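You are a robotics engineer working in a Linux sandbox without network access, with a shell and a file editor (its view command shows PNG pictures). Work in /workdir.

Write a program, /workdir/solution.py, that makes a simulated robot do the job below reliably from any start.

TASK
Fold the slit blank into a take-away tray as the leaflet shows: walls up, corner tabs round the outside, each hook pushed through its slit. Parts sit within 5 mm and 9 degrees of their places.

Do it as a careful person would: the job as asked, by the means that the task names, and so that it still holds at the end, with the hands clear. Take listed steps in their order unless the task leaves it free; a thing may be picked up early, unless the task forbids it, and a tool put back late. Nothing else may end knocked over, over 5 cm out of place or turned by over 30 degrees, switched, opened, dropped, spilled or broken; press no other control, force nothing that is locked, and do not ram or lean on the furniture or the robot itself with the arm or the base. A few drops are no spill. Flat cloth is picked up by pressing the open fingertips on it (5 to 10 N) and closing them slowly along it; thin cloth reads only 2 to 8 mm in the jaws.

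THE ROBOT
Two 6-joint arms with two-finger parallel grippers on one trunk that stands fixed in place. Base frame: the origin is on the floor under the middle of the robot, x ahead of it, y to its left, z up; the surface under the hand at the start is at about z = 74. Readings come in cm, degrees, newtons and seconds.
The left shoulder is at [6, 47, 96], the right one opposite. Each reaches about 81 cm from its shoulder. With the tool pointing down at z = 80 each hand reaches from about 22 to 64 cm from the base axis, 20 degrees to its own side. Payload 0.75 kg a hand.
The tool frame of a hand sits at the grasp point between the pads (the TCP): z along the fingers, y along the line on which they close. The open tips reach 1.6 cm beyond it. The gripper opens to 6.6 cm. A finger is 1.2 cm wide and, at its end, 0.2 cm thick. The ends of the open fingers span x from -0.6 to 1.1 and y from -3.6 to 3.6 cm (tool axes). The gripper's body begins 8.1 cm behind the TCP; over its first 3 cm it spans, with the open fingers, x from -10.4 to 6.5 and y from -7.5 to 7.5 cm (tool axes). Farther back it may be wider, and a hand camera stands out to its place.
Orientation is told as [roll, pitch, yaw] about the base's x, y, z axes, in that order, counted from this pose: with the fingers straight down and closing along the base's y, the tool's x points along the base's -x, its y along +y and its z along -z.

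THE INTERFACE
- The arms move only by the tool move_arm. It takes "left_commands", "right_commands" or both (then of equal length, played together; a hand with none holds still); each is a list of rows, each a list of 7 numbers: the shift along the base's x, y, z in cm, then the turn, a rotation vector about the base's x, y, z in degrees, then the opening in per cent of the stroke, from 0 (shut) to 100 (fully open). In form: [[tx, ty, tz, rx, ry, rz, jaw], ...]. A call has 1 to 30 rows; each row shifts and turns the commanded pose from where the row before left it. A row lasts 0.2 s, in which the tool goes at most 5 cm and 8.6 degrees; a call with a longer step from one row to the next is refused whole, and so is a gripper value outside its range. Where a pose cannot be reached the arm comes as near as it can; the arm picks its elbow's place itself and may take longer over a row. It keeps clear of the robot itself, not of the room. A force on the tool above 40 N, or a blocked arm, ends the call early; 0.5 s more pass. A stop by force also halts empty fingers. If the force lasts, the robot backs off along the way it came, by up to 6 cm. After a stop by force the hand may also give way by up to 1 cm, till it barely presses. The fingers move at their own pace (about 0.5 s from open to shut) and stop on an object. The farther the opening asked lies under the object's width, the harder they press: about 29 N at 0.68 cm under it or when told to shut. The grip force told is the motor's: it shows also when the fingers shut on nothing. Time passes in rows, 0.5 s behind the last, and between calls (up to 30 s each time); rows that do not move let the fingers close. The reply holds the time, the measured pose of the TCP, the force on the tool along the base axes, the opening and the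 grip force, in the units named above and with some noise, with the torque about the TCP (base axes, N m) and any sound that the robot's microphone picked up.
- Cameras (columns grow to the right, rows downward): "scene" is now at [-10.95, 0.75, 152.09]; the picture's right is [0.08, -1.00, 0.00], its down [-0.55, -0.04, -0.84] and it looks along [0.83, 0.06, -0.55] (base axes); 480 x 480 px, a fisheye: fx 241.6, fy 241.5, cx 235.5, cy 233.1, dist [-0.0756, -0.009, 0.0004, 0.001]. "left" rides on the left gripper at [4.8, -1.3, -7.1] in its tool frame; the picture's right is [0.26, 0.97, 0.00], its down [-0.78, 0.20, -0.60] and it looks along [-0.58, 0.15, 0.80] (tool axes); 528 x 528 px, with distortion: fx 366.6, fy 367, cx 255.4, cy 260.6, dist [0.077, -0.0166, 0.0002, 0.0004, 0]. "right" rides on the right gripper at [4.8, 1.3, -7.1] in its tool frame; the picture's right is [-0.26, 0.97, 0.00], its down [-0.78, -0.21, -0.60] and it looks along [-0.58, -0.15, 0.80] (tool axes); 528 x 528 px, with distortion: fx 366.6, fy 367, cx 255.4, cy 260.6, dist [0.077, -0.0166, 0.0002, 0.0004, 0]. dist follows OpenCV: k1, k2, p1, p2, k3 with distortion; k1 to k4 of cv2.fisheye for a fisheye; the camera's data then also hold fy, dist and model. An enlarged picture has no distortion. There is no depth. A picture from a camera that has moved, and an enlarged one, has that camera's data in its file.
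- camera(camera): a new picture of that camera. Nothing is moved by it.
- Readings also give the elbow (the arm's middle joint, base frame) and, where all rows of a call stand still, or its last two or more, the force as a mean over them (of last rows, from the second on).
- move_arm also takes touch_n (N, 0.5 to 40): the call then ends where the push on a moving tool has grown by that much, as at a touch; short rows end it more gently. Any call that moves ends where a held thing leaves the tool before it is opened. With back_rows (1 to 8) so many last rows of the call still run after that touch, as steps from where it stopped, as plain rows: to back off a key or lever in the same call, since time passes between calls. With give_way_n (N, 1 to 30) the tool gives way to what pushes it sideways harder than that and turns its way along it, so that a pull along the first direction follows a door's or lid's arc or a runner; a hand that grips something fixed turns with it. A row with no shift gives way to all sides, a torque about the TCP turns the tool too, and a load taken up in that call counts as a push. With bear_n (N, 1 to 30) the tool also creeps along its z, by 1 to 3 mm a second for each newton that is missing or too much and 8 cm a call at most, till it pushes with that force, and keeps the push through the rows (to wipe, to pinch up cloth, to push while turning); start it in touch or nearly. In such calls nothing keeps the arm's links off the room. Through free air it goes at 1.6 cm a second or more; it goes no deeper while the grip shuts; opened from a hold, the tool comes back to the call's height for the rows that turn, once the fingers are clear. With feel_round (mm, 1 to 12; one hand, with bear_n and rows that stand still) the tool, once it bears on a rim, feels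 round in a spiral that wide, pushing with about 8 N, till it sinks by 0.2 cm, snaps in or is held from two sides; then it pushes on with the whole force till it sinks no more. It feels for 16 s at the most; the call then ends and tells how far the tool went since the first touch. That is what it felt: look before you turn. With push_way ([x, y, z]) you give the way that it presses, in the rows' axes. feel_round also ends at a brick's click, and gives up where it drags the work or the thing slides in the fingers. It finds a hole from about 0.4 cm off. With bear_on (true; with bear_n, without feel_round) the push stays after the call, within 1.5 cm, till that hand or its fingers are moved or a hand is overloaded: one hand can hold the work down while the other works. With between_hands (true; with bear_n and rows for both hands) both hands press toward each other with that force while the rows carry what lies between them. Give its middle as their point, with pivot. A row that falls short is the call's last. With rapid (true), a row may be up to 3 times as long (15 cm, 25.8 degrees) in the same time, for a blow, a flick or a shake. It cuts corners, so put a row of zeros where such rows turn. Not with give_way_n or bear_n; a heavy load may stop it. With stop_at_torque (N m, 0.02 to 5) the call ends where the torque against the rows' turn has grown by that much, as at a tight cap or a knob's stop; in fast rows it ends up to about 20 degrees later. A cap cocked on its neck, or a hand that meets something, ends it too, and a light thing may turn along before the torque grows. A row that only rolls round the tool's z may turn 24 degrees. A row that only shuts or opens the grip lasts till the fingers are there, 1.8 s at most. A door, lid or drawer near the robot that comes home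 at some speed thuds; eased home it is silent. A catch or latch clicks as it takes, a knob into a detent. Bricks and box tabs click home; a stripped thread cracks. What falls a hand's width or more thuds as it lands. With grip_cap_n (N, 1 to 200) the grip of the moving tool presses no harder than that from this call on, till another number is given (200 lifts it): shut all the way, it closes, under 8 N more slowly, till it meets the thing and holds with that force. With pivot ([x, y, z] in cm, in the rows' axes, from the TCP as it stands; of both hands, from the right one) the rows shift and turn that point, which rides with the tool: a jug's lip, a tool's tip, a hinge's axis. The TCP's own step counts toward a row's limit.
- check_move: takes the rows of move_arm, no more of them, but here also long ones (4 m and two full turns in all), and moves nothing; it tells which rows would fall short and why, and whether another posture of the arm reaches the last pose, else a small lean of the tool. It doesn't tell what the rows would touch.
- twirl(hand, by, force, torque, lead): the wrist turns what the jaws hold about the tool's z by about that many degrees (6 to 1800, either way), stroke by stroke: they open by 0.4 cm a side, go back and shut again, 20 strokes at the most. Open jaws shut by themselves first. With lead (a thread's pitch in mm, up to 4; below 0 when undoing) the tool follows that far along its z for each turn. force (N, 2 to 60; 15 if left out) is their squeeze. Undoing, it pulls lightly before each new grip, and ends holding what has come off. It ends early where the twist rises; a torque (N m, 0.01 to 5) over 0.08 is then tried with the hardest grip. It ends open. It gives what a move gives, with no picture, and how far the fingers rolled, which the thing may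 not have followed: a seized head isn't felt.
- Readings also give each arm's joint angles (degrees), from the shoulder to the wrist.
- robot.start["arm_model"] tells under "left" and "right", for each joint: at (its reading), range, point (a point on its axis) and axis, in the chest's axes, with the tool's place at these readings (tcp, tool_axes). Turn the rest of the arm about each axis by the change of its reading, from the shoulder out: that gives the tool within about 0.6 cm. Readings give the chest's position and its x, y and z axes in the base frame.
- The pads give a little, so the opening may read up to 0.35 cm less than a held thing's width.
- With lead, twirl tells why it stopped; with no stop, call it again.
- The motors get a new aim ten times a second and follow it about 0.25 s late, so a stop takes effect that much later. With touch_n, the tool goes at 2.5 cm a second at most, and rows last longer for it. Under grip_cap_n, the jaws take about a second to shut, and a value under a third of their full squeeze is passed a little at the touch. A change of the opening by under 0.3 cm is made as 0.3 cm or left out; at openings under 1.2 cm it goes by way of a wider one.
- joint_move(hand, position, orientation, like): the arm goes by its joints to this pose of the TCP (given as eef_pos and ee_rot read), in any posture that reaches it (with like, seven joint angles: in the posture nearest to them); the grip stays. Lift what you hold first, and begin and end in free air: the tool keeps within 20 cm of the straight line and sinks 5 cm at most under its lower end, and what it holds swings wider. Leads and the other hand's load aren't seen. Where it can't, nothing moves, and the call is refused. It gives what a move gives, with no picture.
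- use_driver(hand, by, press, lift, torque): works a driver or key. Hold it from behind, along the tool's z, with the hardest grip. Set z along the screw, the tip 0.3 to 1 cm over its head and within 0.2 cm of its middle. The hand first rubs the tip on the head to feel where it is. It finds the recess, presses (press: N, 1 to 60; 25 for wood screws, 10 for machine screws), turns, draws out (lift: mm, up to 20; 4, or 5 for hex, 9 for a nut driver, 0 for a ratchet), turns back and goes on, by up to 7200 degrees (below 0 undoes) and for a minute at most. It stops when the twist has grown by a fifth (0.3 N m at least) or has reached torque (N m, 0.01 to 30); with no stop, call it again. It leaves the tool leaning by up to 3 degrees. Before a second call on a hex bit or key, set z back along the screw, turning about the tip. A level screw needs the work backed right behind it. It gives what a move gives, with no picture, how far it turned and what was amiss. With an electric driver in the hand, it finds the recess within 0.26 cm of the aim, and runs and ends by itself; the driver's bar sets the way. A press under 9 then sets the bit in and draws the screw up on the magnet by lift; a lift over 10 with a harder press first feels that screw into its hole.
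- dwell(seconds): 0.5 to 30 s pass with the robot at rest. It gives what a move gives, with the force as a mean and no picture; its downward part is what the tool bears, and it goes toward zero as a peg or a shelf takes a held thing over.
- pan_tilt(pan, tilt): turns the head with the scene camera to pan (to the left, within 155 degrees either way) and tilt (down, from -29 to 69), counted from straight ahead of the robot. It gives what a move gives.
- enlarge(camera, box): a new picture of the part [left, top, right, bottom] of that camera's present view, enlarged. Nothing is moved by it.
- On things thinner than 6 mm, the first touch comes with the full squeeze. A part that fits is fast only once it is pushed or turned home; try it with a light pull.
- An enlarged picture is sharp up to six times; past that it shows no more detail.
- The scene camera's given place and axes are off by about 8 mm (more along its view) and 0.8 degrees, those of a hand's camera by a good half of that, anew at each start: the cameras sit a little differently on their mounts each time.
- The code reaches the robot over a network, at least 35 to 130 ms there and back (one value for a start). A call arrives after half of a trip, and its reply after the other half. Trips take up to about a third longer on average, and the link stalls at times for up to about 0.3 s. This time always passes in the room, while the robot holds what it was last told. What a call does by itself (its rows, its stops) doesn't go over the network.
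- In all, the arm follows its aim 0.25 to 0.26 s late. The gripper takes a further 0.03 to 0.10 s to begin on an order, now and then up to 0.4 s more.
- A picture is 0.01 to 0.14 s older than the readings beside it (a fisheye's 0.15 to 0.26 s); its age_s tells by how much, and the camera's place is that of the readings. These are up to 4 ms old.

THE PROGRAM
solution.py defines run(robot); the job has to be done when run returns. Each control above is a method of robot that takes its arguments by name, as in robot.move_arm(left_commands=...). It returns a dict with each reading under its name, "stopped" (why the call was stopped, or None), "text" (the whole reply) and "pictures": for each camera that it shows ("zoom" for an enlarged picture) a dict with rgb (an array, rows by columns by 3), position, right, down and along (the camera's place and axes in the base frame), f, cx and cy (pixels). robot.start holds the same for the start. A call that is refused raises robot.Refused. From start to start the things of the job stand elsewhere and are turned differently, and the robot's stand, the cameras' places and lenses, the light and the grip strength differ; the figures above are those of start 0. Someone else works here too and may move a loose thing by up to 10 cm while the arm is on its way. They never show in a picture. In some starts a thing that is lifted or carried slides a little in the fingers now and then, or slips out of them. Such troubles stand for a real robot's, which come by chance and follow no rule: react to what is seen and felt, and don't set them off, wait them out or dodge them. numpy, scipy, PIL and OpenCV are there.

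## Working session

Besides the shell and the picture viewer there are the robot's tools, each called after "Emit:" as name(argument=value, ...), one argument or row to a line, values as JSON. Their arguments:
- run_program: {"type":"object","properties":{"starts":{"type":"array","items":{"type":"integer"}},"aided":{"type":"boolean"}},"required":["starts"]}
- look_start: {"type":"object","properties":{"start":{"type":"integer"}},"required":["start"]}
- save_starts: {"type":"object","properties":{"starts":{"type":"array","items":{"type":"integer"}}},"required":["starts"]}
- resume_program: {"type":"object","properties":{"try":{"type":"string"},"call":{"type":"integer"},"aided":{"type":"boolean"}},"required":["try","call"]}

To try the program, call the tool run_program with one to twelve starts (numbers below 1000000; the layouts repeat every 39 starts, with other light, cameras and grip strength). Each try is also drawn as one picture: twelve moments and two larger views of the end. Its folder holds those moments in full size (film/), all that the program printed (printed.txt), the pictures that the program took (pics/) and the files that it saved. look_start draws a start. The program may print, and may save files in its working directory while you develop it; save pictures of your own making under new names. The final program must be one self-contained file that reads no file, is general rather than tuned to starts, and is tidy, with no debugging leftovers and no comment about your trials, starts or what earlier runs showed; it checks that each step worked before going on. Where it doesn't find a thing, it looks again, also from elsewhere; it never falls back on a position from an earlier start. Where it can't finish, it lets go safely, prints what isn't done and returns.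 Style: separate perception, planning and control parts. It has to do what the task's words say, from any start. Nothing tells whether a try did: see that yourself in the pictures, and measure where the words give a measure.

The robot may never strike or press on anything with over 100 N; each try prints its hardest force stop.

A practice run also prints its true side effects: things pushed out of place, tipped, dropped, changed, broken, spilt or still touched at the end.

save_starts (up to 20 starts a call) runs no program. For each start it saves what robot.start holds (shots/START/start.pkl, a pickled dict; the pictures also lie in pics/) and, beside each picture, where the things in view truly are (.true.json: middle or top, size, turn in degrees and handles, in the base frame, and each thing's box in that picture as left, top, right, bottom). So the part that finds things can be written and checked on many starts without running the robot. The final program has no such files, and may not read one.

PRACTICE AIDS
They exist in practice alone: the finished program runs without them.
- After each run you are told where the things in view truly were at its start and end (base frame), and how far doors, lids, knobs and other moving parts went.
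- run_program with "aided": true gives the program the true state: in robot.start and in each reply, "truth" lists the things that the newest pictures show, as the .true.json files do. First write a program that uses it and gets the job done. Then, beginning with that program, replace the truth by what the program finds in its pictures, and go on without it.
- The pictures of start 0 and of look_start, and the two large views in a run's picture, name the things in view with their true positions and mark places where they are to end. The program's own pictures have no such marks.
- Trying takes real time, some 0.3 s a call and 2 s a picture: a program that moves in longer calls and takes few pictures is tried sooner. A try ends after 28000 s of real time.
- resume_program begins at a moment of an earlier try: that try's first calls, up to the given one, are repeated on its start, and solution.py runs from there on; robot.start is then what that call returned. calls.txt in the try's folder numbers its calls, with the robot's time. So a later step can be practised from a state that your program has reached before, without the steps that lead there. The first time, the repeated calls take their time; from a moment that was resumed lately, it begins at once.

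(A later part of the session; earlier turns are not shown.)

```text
END calls 913 pics 105 3037s E+=89 E-=89 S+=91 S-=89 T++=90 T+-=90 T-+=90 T--=42 H++=90 H+-=90 H-+=93 H--=-0

start 26: the program ran to its end; ended at 1443 s after 1016 calls; force stops 0; side effects: none; picture: runs/062_start26/film.png
truly, at the start (base frame, cm): slit tray blank middle [29.4, 20.6, 74.1], turned -83.0 degrees; slit tray blank right end wall middle [31.5, 3.8, 74.1], turned to 0.0 degrees (shut 90.0, open 0.0); slit tray blank back right corner tab middle [44.3, 5.5, 74.1], turned to 0.0 degrees (shut 90.0, open 0.0); slit tray blank back right hook middle [44.5, 3.3, 74.1], turned to 0.0 degrees (shut 90.0, open 0.0); slit tray blank left end wall middle [27.3, 37.4, 74.1], turned to 0.0 degrees (shut 90.0, open 0.0); slit tray blank back left hook middle [39.9, 41.1, 74.1], turned to 0.0 degrees (shut 90.0, open 0.0); slit tray blank back left corner tab middle [40.2, 38.9, 74.1], turned to 0.0 degrees (shut 90.0, open 0.0); slit tray blank back side wall middle [42.1, 22.2, 74.1], turned to 0.0 degrees (shut 90.0, open 0.0); tray leaflet middle [58.3, 23.1, 87.3], turned -81.0 degrees
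truly, at the end (base frame, cm): slit tray blank middle [38.3, -8.5, 74.1], turned -88.0 degrees; slit tray blank front right corner tab middle [29.4, -24.1, 76.1], turned to 90.1 degrees (shut 90.0, open 0.0); slit tray blank front right hook middle [31.0, -23.6, 76.1], turned to 92.4 degrees (shut 90.0, open 0.0); slit tray blank right end wall middle [38.7, -23.6, 76.0], turned to 89.4 degrees (shut 90.0, open 0.0); slit tray blank back right hook middle [46.4, -23.1, 76.1], turned to 92.5 degrees (shut 90.0, open 0.0); slit tray blank back right corner tab middle [48.1, -23.6, 76.1], turned to 89.9 degrees (shut 90.0, open 0.0); slit tray blank front side wall middle [27.4, -8.9, 76.0], turned to 90.9 degrees (shut 90.0, open 0.0); tray leaflet middle [58.3, 23.1, 87.3], turned -81.0 degrees; slit tray blank front left corner tab middle [28.4, 6.5, 76.1], turned to 89.5 degrees (shut 90.0, open 0.0); slit tray blank front left hook middle [30.1, 6.1, 76.1], turned to 93.4 degrees (shut 90.0, open 0.0); slit tray blank left end wall middle [37.8, 6.5, 76.0], turned to 89.4 degrees (shut 90.0, open 0.0); slit tray blank back left hook middle [45.5, 6.5, 76.1], turned to 95.0 degrees (shut 90.0, open 0.0); slit tray blank back left corner tab middle [47.1, 7.1, 76.1], turned to 89.7 degrees (shut 90.0, open 0.0); slit tray blank back side wall middle [49.1, -8.2, 76.0], turned to 90.8 degrees (shut 90.0, open 0.0)
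truly, parts that move: slit tray blank right end wall turns from 90 (shut) to 0 (open) degrees: 0 at the start, 0 to 168.2 on the way, 89.4 at the end; slit tray blank back right corner tab turns from 90 (shut) to 0 (open) degrees: 0 at the start, -0.1 to 90.1 on the way, 89.9 at the end; slit tray blank back right hook turns from 90 (shut) to 0 (open) degrees: 0 at the start, 0 to 172 on the way, 92.5 at the end; slit tray blank left end wall turns from 90 (shut) to 0 (open) degrees: 0 at the start, 0 to 172 on the way, 89.4 at the end; slit tray blank back left hook turns from 90 (shut) to 0 (open) degrees: 0 at the start, 0 to 172 on the way, 95 at the end; slit tray blank back left corner tab turns from 90 (shut) to 0 (open) degrees: 0 at the start, 0 to 90.2 on the way, 89.7 at the end; slit tray blank back side wall turns from 90 (shut) to 0 (open) degrees: 0 at the start, 0 to 90.9 on the way, 90.8 at the end; slit tray blank front right corner tab turns from 90 (shut) to 0 (open) degrees: 0 at the start, -0.1 to 90.2 on the way, 90.1 at the end
The tray is folded and all four hooks hold.
END calls 1016 pics 118 3381s E+=89 E-=89 S+=91 S-=91 T++=90 T+-=90 T-+=90 T--=90 H++=92 H+-=92 H-+=95 H--=93

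start 28: the program ran to its end; ended at 1569 s after 1031 calls; force stops 0; side effects: none; picture: runs/062_start28/film.png
truly, at the start (base frame, cm): slit tray blank middle [36.2, -20.8, 74.1], turned -110.0 degrees; slit tray blank front left corner tab middle [29.9, -0.5, 74.1], turned to 0.0 degrees (shut 90.0, open 0.0); slit tray blank front left hook middle [30.7, 1.5, 74.1], turned to 0.0 degrees (shut 90.0, open 0.0); slit tray blank front side wall middle [24.2, -16.4, 74.1], turned to 0.0 degrees (shut 90.0, open 0.0); slit tray blank left end wall middle [42.1, -4.9, 74.1], turned to 0.0 degrees (shut 90.0, open 0.0); slit tray blank back left corner tab middle [54.2, -9.4, 74.1], turned to 0.0 degrees (shut 90.0, open 0.0); slit tray blank back left hook middle [54.9, -7.4, 74.1], turned to 0.0 degrees (shut 90.0, open 0.0); slit tray blank back right hook middle [41.8, -43.1, 74.1], turned to 0.0 degrees (shut 90.0, open 0.0); slit tray blank back right corner tab middle [42.5, -41.0, 74.1], turned to 0.0 degrees (shut 90.0, open 0.0); slit tray blank right end wall middle [30.4, -36.7, 74.1], turned to 0.0 degrees (shut 90.0, open 0.0); slit tray blank back side wall middle [48.2, -25.2, 74.1], turned to 0.0 degrees (shut 90.0, open 0.0); tray leaflet middle [65.2, -36.5, 87.3], turned -137.0 degrees
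truly, at the end (base frame, cm): slit tray blank middle [36.3, -3.8, 74.1], turned -89.0 degrees; slit tray blank front right corner tab middle [27.0, -19.2, 76.1], turned to 89.4 degrees (shut 90.0, open 0.0); slit tray blank front right hook middle [28.7, -18.7, 76.1], turned to 92.8 degrees (shut 90.0, open 0.0); slit tray blank right end wall middle [36.4, -18.9, 76.0], turned to 89.4 degrees (shut 90.0, open 0.0); slit tray blank front left hook middle [27.0, 14.7, 76.1], turned to -0.0 degrees (shut 90.0, open 0.0); slit tray blank back right hook middle [44.0, -18.5, 76.1], turned to 80.0 degrees (shut 90.0, open 0.0); slit tray blank back right corner tab middle [45.8, -19.0, 76.1], turned to 90.0 degrees (shut 90.0, open 0.0); slit tray blank front left corner tab middle [25.9, 12.7, 76.1], turned to 29.5 degrees (shut 90.0, open 0.0); slit tray blank left end wall middle [36.1, 11.3, 76.0], turned to 89.4 degrees (shut 90.0, open 0.0); slit tray blank back left hook middle [43.8, 11.1, 76.1], turned to 92.6 degrees (shut 90.0, open 0.0); slit tray blank back left corner tab middle [45.5, 11.6, 76.1], turned to 90.1 degrees (shut 90.0, open 0.0); slit tray blank front side wall middle [25.4, -3.9, 76.0], turned to 90.3 degrees (shut 90.0, open 0.0); tray leaflet middle [65.2, -36.5, 87.3], turned -137.0 degrees; slit tray blank back side wall middle [47.1, -3.7, 76.0], turned to 90.9 degrees (shut 90.0, open 0.0)
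truly, parts that move: slit tray blank front left corner tab turns from 90 (shut) to 0 (open) degrees: 0 at the start, 0 to 57.2 on the way, 29.5 at the end; slit tray blank front left hook turns from 90 (shut) to 0 (open) degrees: 0 at the start, 0 to 0 on the way, -0 at the end; slit tray blank front side wall turns from 90 (shut) to 0 (open) degrees: 0 at the start, 0 to 91 on the way, 90.3 at the end; slit tray blank left end wall turns from 90 (shut) to 0 (open) degrees: 0 at the start, 0 to 170.7 on the way, 89.4 at the end; slit tray blank back left corner tab turns from 90 (shut) to 0 (open) degrees: 0 at the start, 0 to 90.1 on the way, 90.1 at the end; slit tray blank back left hook turns from 90 (shut) to 0 (open) degrees: 0 at the start, 0 to 172 on the way, 92.6 at the end; slit tray blank back right hook turns from 90 (shut) to 0 (open) degrees: 0 at the start, 0 to 153.3 on the way, 80 at the end; slit tray blank back right corner tab turns from 90 (shut) to 0 (open) degrees: 0 at the start, 0 to 90.3 on the way, 90 at the end
Not done: the front left hook is not in its slit
END calls 1031 pics 118 3363s E+=89 E-=89 S+=91 S-=90 T++=90 T+-=89 T-+=90 T--=30 H++=80 H+-=93 H-+=93 H--=-0

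start 31: the program ran to its end; ended at 1419 s after 958 calls; force stops 0; side effects: none; picture: runs/062_start31/film.png
truly, at the start (base frame, cm): slit tray blank middle [34.7, 5.6, 74.1], turned -84.0 degrees; slit tray blank front right corner tab middle [23.7, -12.5, 74.1], turned to 0.0 degrees (shut 90.0, open 0.0); slit tray blank right end wall middle [36.5, -11.3, 74.1], turned to 0.0 degrees (shut 90.0, open 0.0); slit tray blank left end wall middle [32.8, 22.5, 74.1], turned to 0.0 degrees (shut 90.0, open 0.0); slit tray blank front side wall middle [22.0, 4.2, 74.1], turned to 0.0 degrees (shut 90.0, open 0.0); slit tray blank back left hook middle [45.4, 25.9, 74.1], turned to 0.0 degrees (shut 90.0, open 0.0); slit tray blank back left corner tab middle [45.7, 23.7, 74.1], turned to 0.0 degrees (shut 90.0, open 0.0); slit tray blank back right corner tab middle [49.4, -9.7, 74.1], turned to 0.0 degrees (shut 90.0, open 0.0); slit tray blank back right hook middle [49.6, -11.9, 74.1], turned to 0.0 degrees (shut 90.0, open 0.0); slit tray blank back side wall middle [47.4, 7.0, 74.1], turned to 0.0 degrees (shut 90.0, open 0.0); tray leaflet middle [62.9, 3.8, 87.3], turned -78.0 degrees
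truly, at the end (base frame, cm): slit tray blank middle [36.1, -2.4, 74.1], turned -78.0 degrees; slit tray blank front right corner tab middle [30.1, -19.3, 76.1], turned to 89.3 degrees (shut 90.0, open 0.0); slit tray blank front right hook middle [31.6, -18.5, 76.1], turned to 90.1 degrees (shut 90.0, open 0.0); slit tray blank right end wall middle [39.2, -17.2, 76.0], turned to 89.4 degrees (shut 90.0, open 0.0); slit tray blank left end wall middle [32.9, 12.3, 76.0], turned to 89.4 degrees (shut 90.0, open 0.0); slit tray blank back left corner tab middle [42.1, 14.5, 76.1], turned to 89.8 degrees (shut 90.0, open 0.0); slit tray blank back left hook middle [40.5, 13.7, 76.1], turned to 92.7 degrees (shut 90.0, open 0.0); slit tray blank front left hook middle [25.5, 10.5, 76.1], turned to 93.4 degrees (shut 90.0, open 0.0); slit tray blank front left corner tab middle [23.7, 10.6, 76.1], turned to 89.6 degrees (shut 90.0, open 0.0); slit tray blank back right hook middle [46.6, -15.3, 76.1], turned to 92.5 degrees (shut 90.0, open 0.0); slit tray blank back right corner tab middle [48.4, -15.5, 76.1], turned to 90.1 degrees (shut 90.0, open 0.0); slit tray blank front side wall middle [25.4, -4.7, 76.0], turned to 90.4 degrees (shut 90.0, open 0.0); slit tray blank back side wall middle [46.7, -0.2, 76.0], turned to 90.9 degrees (shut 90.0, open 0.0)
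truly, parts that move: slit tray blank front right corner tab turns from 90 (shut) to 0 (open) degrees: 0 at the start, 0 to 90.2 on the way, 89.3 at the end; slit tray blank right end wall turns from 90 (shut) to 0 (open) degrees: 0 at the start, 0 to 164.6 on the way, 89.4 at the end; slit tray blank left end wall turns from 90 (shut) to 0 (open) degrees: 0 at the start, 0 to 170.1 on the way, 89.4 at the end; slit tray blank front side wall turns from 90 (shut) to 0 (open) degrees: 0 at the start, 0 to 90.9 on the way, 90.4 at the end; slit tray blank back left hook turns from 90 (shut) to 0 (open) degrees: 0 at the start, -3.6 to 172 on the way, 92.7 at the end; slit tray blank back left corner tab turns from 90 (shut) to 0 (open) degrees: 0 at the start, 0 to 90.2 on the way, 89.8 at the end; slit tray blank back right corner tab turns from 90 (shut) to 0 (open) degrees: 0 at the start, 0 to 90.2 on the way, 90.1 at the end; slit tray blank back right hook turns from 90 (shut) to 0 (open) degrees: 0 at the start, 0 to 172 on the way, 92.5 at the end
The tray is folded and all four hooks hold.
END calls 958 pics 111 3156s E+=89 E-=89 S+=91 S-=90 T++=90 T+-=89 T-+=90 T--=90 H++=92 H+-=90 H-+=93 H--=93
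```

```bash
cd /workdir; ls; ls src; wc -l src/*; cat build.sh p.sh opt.py
```

```text
build.sh
dev.py
ed.py
exp_common.py
harness.py
layouts.pkl
layouts.png
lib.py
m0.png
mont.py
old
opt.py
p.sh
pics
refit.py
runs
shots
solution.py
src
start0
t1.py
t2.py
top.py
v.sh
a_geom.py
b_blank.py
c_cam.py
d_fit.py
e_room.py
f_plan.py
g_ctrl.py
h_skills.py
  218 src/a_geom.py
   76 src/b_blank.py
  107 src/c_cam.py
  372 src/d_fit.py
  135 src/e_room.py
  398 src/f_plan.py
  301 src/g_ctrl.py
  325 src/h_skills.py
 1932 total
#!/bin/bash
# usage: build.sh experiment.py
cat src/[a-z]_*.py > lib.py
cat lib.py "$@" > solution.py
#!/bin/bash
d=$(ls -d runs/${1:-}* | tail -1); echo $d; sed -E -e 's/\[ +/[/g; s/ +\]/]/g; s/([^ ]) +/\1 /g' $d/log.txt | cut -c1-${2:-170}
Job.ROUNDS=45
```

```bash
cd /workdir; cat src/a_geom.py src/b_blank.py src/c_cam.py
```

```text
import re
from collections import Counter, namedtuple

import cv2
import numpy as np
from scipy.ndimage import map_coordinates
from scipy.spatial import ConvexHull
from scipy.spatial.distance import cdist
from scipy.spatial.transform import Rotation

HANDS = ("left", "right")
UP = np.array([0.0, 0.0, 1.0])
TABLE = 74.0


# ---------------------------------------------------------------- geometry

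def vec(*values):
    return np.array(values, float)


def unit(v):
    return np.asarray(v, float) / np.linalg.norm(v)


def turn(axis, degrees):
    return cv2.Rodrigues(unit(axis) * np.radians(degrees))[0]


def from_rotvec(degrees):
    return cv2.Rodrigues(np.radians(np.asarray(degrees, float)))[0]


def to_rotvec(R):
    return Rotation.from_matrix(R).as_rotvec(degrees=True)


def pose(R=None, p=(0, 0, 0)):
    T = np.eye(4)
    if R is not None:
        T[:3, :3] = R
    T[:3, 3] = p
    return T


def inverse(T):
    return pose(T[:3, :3].T, -T[:3, :3].T @ T[:3, 3])


def apply(T, points):
    """Points moved by a pose, or by each of a stack of poses."""
    shift = T[:3, 3] if T.ndim == 2 else T[:, None, :3, 3]
    return np.asarray(points, float) @ np.swapaxes(T[..., :3, :3], -1, -2) + shift


def about(point, axis, degrees):
    """The turn about a line, as a pose."""
    R = turn(axis, degrees)
    return pose(R, point - R @ point)


def difference(A, B):
    """Shift (cm) and turn (degrees) that take pose B to pose A."""
    return np.r_[A[:3, 3] - B[:3, 3], to_rotvec(A[:3, :3] @ B[:3, :3].T)]


def nudged(T, step):
    return pose(from_rotvec(step[3:]) @ T[:3, :3], T[:3, 3] + step[:3])


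def between(A, B, share):
    return nudged(A, difference(B, A) * share)


def raised(T, height):
    return pose(None, height * UP) @ T


def sin(degrees):
    return np.sin(np.radians(degrees))


def cos(degrees):
    return np.cos(np.radians(degrees))


def arctan(y, x):
    return np.degrees(np.arctan2(y, x))


def arccos(x):
    return np.degrees(np.arccos(np.clip(x, -1, 1)))


def ramp(first, last, step):
    """Values from first to last, at most a step apart."""
    return np.linspace(first, last, int(np.ceil(abs(last - first) / step - 1e-9)) + 1)


def grid(*axes):
    return np.stack(np.meshgrid(*axes, indexing="ij"), axis=-1).reshape(-1, len(axes))


def on_table(places):
    """Poses for rows of x, y and heading."""
    x, y, heading = np.moveaxis(np.asarray(places, float), -1, 0)
    T = np.zeros(x.shape + (4, 4))
    T[..., 0, 0] = T[..., 1, 1] = cos(heading)
    T[..., 1, 0], T[..., 0, 1] = sin(heading), -sin(heading)
    T[..., 0, 3], T[..., 1, 3], T[..., 2, 3] = x, y, TABLE
    T[..., 2, 2] = T[..., 3, 3] = 1
    return T


def wrap(degrees, period=360.0):
    return (degrees + period / 2) % period - period / 2


# ---------------------------------------------------------------- the robot's build

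TOOL_DOWN = np.diag([-1.0, 1.0, -1.0])
STROKE = 6.6
TIP = vec(0.42, 0.0, 1.55)          # middle of the shut fingertips, tool frame
TIP_HALF_WIDTH, TIP_THICKNESS = 0.5, 0.16
PAD_SLOPE, BACK_SLOPE = 0.094, 0.433    # how a finger's inner and outer face recede above its tip
EDGE_SLOPE = {1: 0.2, -1: 0.35}         # how it widens toward the camera and away from it
PLATE_FRONT, PLATE_BOTTOM, PLATE_TOP = 18.0, 78.0, 83.3     # the plate that carries the arms


def other(hand):
    return HANDS[hand == "left"]


def finger_section(opening, side, height):
    """The four corners of one finger at this height above its tip (tool frame)."""
    return np.array([TIP + vec(k * (TIP_HALF_WIDTH + EDGE_SLOPE[k] * height), side * (opening / 2 + y), -height)
                     for k in (1, -1) for y in (PAD_SLOPE * min(height, 3), TIP_THICKNESS + BACK_SLOPE * height)])


def hand_balls(hand, opening):
    """Balls (x, y, z and radius, tool frame) that cover a hand above its fingertips."""
    balls = [(0, 0, -10.5, 2.7), (0, 0, -15, 3), (0, 0, -20, 3.1), (-5, 0, -11.8, 2),
             (5.4, 1.45 if hand == "right" else -1.45, -8, 1.3)]
    for k in (1, -1):
        balls += [(-8.9, 0.9 * k, -11.2, 2.3), (0, 3.4 * k, -8.8, 1.8), (0.6, 6.3 * k, -8.4, 1.35),
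                  (-0.6, 6.3 * k, -8.4, 1.35), (0.2, k * (opening / 2 + 0.6), -1.5, 1.0),
                  (0.9, k * (opening / 2 + 1.6), -5, 1.3), (-1.2, k * (opening / 2 + 1.6), -5, 1.3)]
    return np.array(balls, float)


def read_pose(reply, hand):
    R = Rotation.from_euler("xyz", reply[hand + "_ee_rot"], degrees=True).as_matrix()
    return pose(R @ TOOL_DOWN, reply[hand + "_eef_pos"])


class Kinematics:
    """One arm: waist, shoulder, elbow and a three-joint wrist."""
    UPPER, OFFSET, FOREARM, HAND = 30.0, 6.0, 30.0, 20.0
    FLANGE = np.array([[0.0, 0, 1], [0, 1, 0], [-1, 0, 0]])

    def __init__(self, start, hand):
        model = start["arm_model"][hand]
        self.shoulder = vec(*model["point"][1]) + vec(0, 0, round(start["chest position"][2], 1))
        self.sense = np.sign(model["axis"][0][2])
        self.limits = np.delete(np.array(model["range"]), 2, axis=0)

    def chain(self, q):
        """Tool pose, and a point and the axis of each joint."""
        x, y = vec(1, 0, 0), vec(0, 1, 0)
        waist = turn(UP, self.sense * q[0])
        upper = waist @ turn(y, q[1])
        elbow = self.shoulder + upper @ vec(self.OFFSET, 0, self.UPPER)
        fore = upper @ turn(y, q[2] - 90)
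        wrist = elbow + fore[:, 0] * self.FOREARM
        rolled = fore @ turn(x, self.sense * q[3])
        hand = rolled @ turn(y, q[4])
        R = hand @ turn(x, self.sense * q[5]) @ self.FLANGE
        points = np.array([self.shoulder, self.shoulder, elbow, wrist, wrist, wrist])
        axes = np.array([self.sense * UP, waist[:, 1], waist[:, 1], self.sense * fore[:, 0],
                         rolled[:, 1], self.sense * hand[:, 0]])
        return pose(R, wrist + R[:, 2] * self.HAND), points, axes

    def forward(self, q):
        return self.chain(q)[0]

    def jacobian(self, q):
        """Shift (cm) and turn (degrees) of the tool for a degree of each joint."""
        T, points, axes = self.chain(q)
        return np.vstack([np.radians(np.cross(axes, T[:3, 3] - points)).T, axes.T])

    def solve_many(self, T):
        """For a stack of tool poses: joint angles with the elbow up, and the wrist's distance from the shoulder."""
        w = T[..., :3, 3] - T[..., :3, 2] * self.HAND - self.shoulder
        upper, reach = np.hypot(self.UPPER, self.OFFSET), np.linalg.norm(w, axis=-1)
        lean = arctan(self.OFFSET, self.UPPER)
        elbow = arccos((reach**2 - upper**2 - self.FOREARM**2) / (2 * upper * self.FOREARM)) + lean
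        rise = arccos((reach**2 + upper**2 - self.FOREARM**2) / (2 * upper * reach))
        heading = arctan(w[..., 1], w[..., 0])
        shoulder = arctan(np.hypot(w[..., 0], w[..., 1]), w[..., 2]) - rise - lean
        dip = shoulder + elbow - 90
        ahead = np.stack([cos(heading) * cos(dip), sin(heading) * cos(dip), -sin(dip)], axis=-1)
        aside = np.stack([-sin(heading), cos(heading), 0 * dip], axis=-1)
        W = np.stack([ahead, aside, np.cross(ahead, aside)], axis=-2) @ T[..., :3, :3] @ self.FLANGE.T
        roll, spin = arctan(W[..., 1, 0], -W[..., 2, 0]), arctan(W[..., 0, 1], W[..., 0, 2])
        s = self.sense
        return np.stack([s * heading, shoulder, elbow, s * roll, arccos(W[..., 0, 0]), s * spin], axis=-1), reach

    def solve(self, T, near=None):
        """Joint angles for one tool pose, or None beyond the arm's length."""
        joints, reach = self.solve_many(T)
        if reach >= np.hypot(self.UPPER, self.OFFSET) + self.FOREARM:
            return None
        if near is None:
            return joints
        options = [joints, joints * vec(1, 1, 1, 1, -1, 1) + vec(0, 0, 0, 180, 0, 180)]
        for q in options:
            q[[3, 5]] = near[[3, 5]] + wrap(q[[3, 5]] - near[[3, 5]])
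        return min(options, key=lambda q: np.abs(q - near).sum())


# ---------------------------------------------------------------- the blank
# Its own frame: x along the long side, y along the short side, z up from the table.

CARD = 0.16
END_CREASE, SIDE_CREASE, TAB_CREASE, HOOK_CREASE = 15.05, 10.9, 15.31, 18.51
WALL, END_HALF_WIDTH, HOOK_LENGTH, HOOK_MIDDLE = 3.79, 10.8, 1.1, 12.9
SLIT = (16.05, 18.09, 7.33, 8.02)
CORNERS = ((1, 1), (1, -1), (-1, 1), (-1, -1))


class Panel:
    """A flat piece of the blank, hinged to its parent; rings keep the card on their left."""

    def __init__(self, parent, crease, outward, rings, cut):
        self.parent, self.outward = parent, vec(*outward, 0)
        self.crease = vec(*crease, CARD / 2)
        self.axis = np.cross(self.outward, UP)
        self.rings = [np.array(ring, float) for ring in rings]
        self.cut = [(np.array(a, float), np.array(b, float)) for line in cut for a, b in zip(line, line[1:])]
        self.root = (self.rings[0][-1], self.rings[0][0])
        self.rims = [np.array([(*(a + share * (b - a)), CARD / 2) for a, b in zip(ring, np.roll(ring, -1, axis=0))
                               for share in ramp(0, 1, 2.0 / np.linalg.norm(b - a))[:-1]]) for ring in self.rings]
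        cells = [ramp(low, high, 1.9) for low, high in zip(self.rings[0].min(axis=0), self.rings[0].max(axis=0))]
        self.patches = grid(*[(cuts[1:] + cuts[:-1]) / 2 for cuts in cells], [CARD / 2])


def build_panels():
    def mirrored(line, sx, sy):
        line = [(sx * x, sy * y) for x, y in line]
        return line if sx * sy > 0 else line[::-1]

    e, s, t, h = END_CREASE, SIDE_CREASE, TAB_CREASE, HOOK_CREASE
    end_top, side_top = e + WALL, s + WALL
    half_end = [(end_top, END_HALF_WIDTH - 0.38), (end_top - 0.38, END_HALF_WIDTH), (e, END_HALF_WIDTH)]
    end = mirrored(half_end, 1, -1) + half_end
    x0, x1, y0, y1 = SLIT
    slit = [(x0, y0), (x0, y1), (x1, y1), (x1, y0)]
    notch = [(1.27 * np.cos(a), side_top - 1.27 * np.sin(a)) for a in np.linspace(0, np.pi, 7)]
    rim = [(t, side_top)] + notch + [(-t, side_top)]
    tab_low = [(t, 11.18), (17.77, 11.42), (h, 12.06)]
    tab_high = [(h, 13.7), (17.77, 14.46), (t, 14.58)]
    hook = [(h, 12.06), (h + HOOK_LENGTH, 12.49), (h + HOOK_LENGTH, 13.3), (h, 13.7)]

    panels = {"base": Panel(None, (0, 0), (1, 0), [[(e, -s), (e, s), (-e, s), (-e, -s)]], [])}
    for k in (1, -1):
        rings = [mirrored(end, k, 1), mirrored(slit, k, 1), mirrored(slit, k, -1)]
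        panels["end", k] = Panel("base", (k * e, 0), (k, 0), rings, rings[:1] + [ring + ring[:1] for ring in rings[1:]])
    for k in (1, -1):
        panels["side", k] = Panel("base", (0, k * s), (0, k), [mirrored([(e, s)] + rim + [(-e, s)], 1, k)],
                                  [mirrored(rim, 1, k)])
    for sx, sy in CORNERS:
        panels["tab", sx, sy] = Panel(("side", sy), (sx * t, sy * HOOK_MIDDLE), (sx, 0),
                                      [mirrored(tab_low + tab_high, sx, sy)],
                                      [mirrored(tab_low, sx, sy), mirrored(tab_high, sx, sy)])
    for sx, sy in CORNERS:
        line = mirrored(hook, sx, sy)
        panels["hook", sx, sy] = Panel(("tab", sx, sy), (sx * h, sy * HOOK_MIDDLE), (sx, 0), [line], [line])
    return panels


PANELS = build_panels()
FLAPS = [name for name in PANELS if name != "base"]
ENDS, SIDES = FLAPS[:2], FLAPS[2:4]
NAMES = dict(zip(FLAPS, ["right end wall", "left end wall", "back side wall", "front side wall"] + [
    "%s %s %s" % (side, end, part) for part in ("tab", "hook") for end in ("right", "left") for side in ("back", "front")]))


def fold(angles):
    """Where each panel has got to from the flat, for these crease angles (in the order of FLAPS)."""
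    frames = {"base": np.eye(4)}
    for name, angle in zip(FLAPS, angles):
        panel = PANELS[name]
        frames[name] = frames[panel.parent] @ about(panel.crease, panel.axis, angle)
    return frames


# ---------------------------------------------------------------- perception: pictures

class Picture:
    def __init__(self, data):
        self.rgb = np.asarray(data["rgb"])
        self.size = self.rgb.shape[0]
        u, _, v = np.linalg.svd(np.column_stack([data["right"], data["down"], data["along"]]))
        self.pose = pose(u @ v, data["position"])
        self.focal = vec(data["f"], data.get("fy", data["f"]))
        self.centre = vec(data["cx"], data["cy"])
        self.model, self.dist = data.get("model"), data.get("dist")
        smooth = cv2.GaussianBlur(self.rgb.astype(np.float32), (0, 0), 0.7)
        self.grey = smooth.mean(axis=2)
        self.brown = (smooth[..., 0] - smooth[..., 2]) / (smooth.sum(axis=2) + 40)

    def pixels(self, X):
        """Pixels of points given in the camera's frame; points outside its cone land far off."""
        depth = np.maximum(X[..., 2], np.hypot(X[..., 0], X[..., 1]) / 4 + 1e-6)
        x = X[..., :2] / depth[..., None]
        r = np.hypot(x[..., 0], x[..., 1]) + 1e-9
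        d = self.dist
        if self.model == "fisheye":
            a = np.arctan(r)
            x = x * (a * (1 + d[0] * a**2 + d[1] * a**4 + d[2] * a**6 + d[3] * a**8) / r)[..., None]
        elif self.model is not None:
            a, b, r2 = x[..., 0], x[..., 1], np.minimum(r, 1.5)**2
            k = 1 + d[0] * r2 + d[1] * r2**2 + d[4] * r2**3
            x = np.stack([a * k + 2 * d[2] * a * b + d[3] * (r2 + 2 * a * a),
                          b * k + d[2] * (r2 + 2 * b * b) + 2 * d[3] * a * b], axis=-1)
        return x * self.focal + self.centre

    def inside(self, uv, border=4):
        return ((uv > border) & (uv < self.size - 1 - border)).all(axis=-1)


def sample(image, uv):
    return map_coordinates(image, [uv[..., 1], uv[..., 0]], order=1, mode="nearest")


def best_step(score, offsets):
    """Sub-pixel place and height of each row's highest value."""
    k = np.clip(score.argmax(axis=1), 1, score.shape[1] - 2)
    rows = np.arange(len(k))
    a, b, c = score[rows, k - 1], score[rows, k], score[rows, k + 1]
    shift = np.clip(0.5 * (a - c) / np.minimum(a - 2 * b + c, -1e-9), -1, 1)
    return offsets[k] + shift * (offsets[1] - offsets[0]), b


def steps_along(image, uv, normal, reach):
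    """How much the image falls along each normal, at every half pixel within reach."""
    offsets = np.arange(-np.ceil(reach) - 1, np.ceil(reach) + 1.01, 0.5)
    profile = sample(image, uv[:, None] + offsets[None, :, None] * normal[:, None])
    return profile[:, :-4] - profile[:, 4:], offsets[2:-2]


def finger_outline(opening):
    """Points and tangents of both fingertips' outline as the hand's camera sees it (tool frame)."""
    points, tangents = [], []
    for side in (1, -1):
        y = opening / 2 - 0.025
        outer = vec(TIP[0] + TIP_HALF_WIDTH, side * (y + TIP_THICKNESS), TIP[2])
        near = vec(TIP[0] + TIP_HALF_WIDTH, side * y, TIP[2])
        far = vec(TIP[0] - TIP_HALF_WIDTH, side * y, TIP[2])
        for a, b, shares in ((outer + 2.5 * vec(0.2, side * 0.433, -1), outer, np.linspace(0.04, 0.96, 16)),
                             (near, far, np.linspace(0.12, 0.88, 10)),
                             (far, far + 3 * vec(-0.35, side * 0.094, -1), np.linspace(0.04, 0.96, 16))):
            points.append(a + shares[:, None] * (b - a))
            tangents.append(np.tile(unit(b - a) * side, (len(shares), 1)))
    return np.vstack(points), np.vstack(tangents)


def find_camera_mount(picture, mount, opening):
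    """The hand camera's true place on the tool, from the outline of its open fingers; None if unseen."""
    points, tangents = finger_outline(opening)

    def seen(step, at=points):
        return picture.pixels(apply(inverse(nudged(mount, step)), at))

    def normals(step):
        along = seen(step, points + 0.01 * tangents) - seen(step)
        return np.c_[-along[:, 1], along[:, 0]] / np.linalg.norm(along, axis=1)[:, None]

    dark = np.minimum(cv2.GaussianBlur(picture.grey, (0, 0), 2), 90)
    normal = normals(np.zeros(6))

    def contrast(step):
        uv = seen(step)
        return (sample(dark, uv + 4 * normal) - sample(dark, uv - 4 * normal)).mean()

    R = mount[:3, :3]
    across = np.arange(-1.6, 1.61, 0.12)
    step = max((np.r_[R @ vec(x, y, z), 0, 0, 0] for z in np.arange(-1.5, 1.51, 0.5) for x in across for y in across),
               key=contrast)
    prior = np.diag(1 / vec(0.5, 0.5, 0.5, 0.3, 0.3, 0.3)**2) * 0.25
    for reach in (12, 8, 5, 3, 3):
        uv, normal = seen(step), normals(step)
        offset, height = best_step(*steps_along(-picture.grey, uv, normal, reach))
        J = np.column_stack([((seen(step + 0.01 * e) - uv) * normal).sum(axis=1) / 0.01 for e in np.eye(6)])
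        change = np.zeros(6)
        for _ in range(5):
            weight = (height > 10) / (1 + ((offset - J @ change) / (reach / 5))**2)
            change = np.linalg.solve((J.T * weight) @ J + prior, (J.T * weight) @ offset - prior @ step)
        step = step + change
    matched = ((height > 10) & (np.abs(offset) < 1)).reshape(2, -1).mean(axis=1)
    return nudged(mount, step) if matched.min() > 0.7 else None
```

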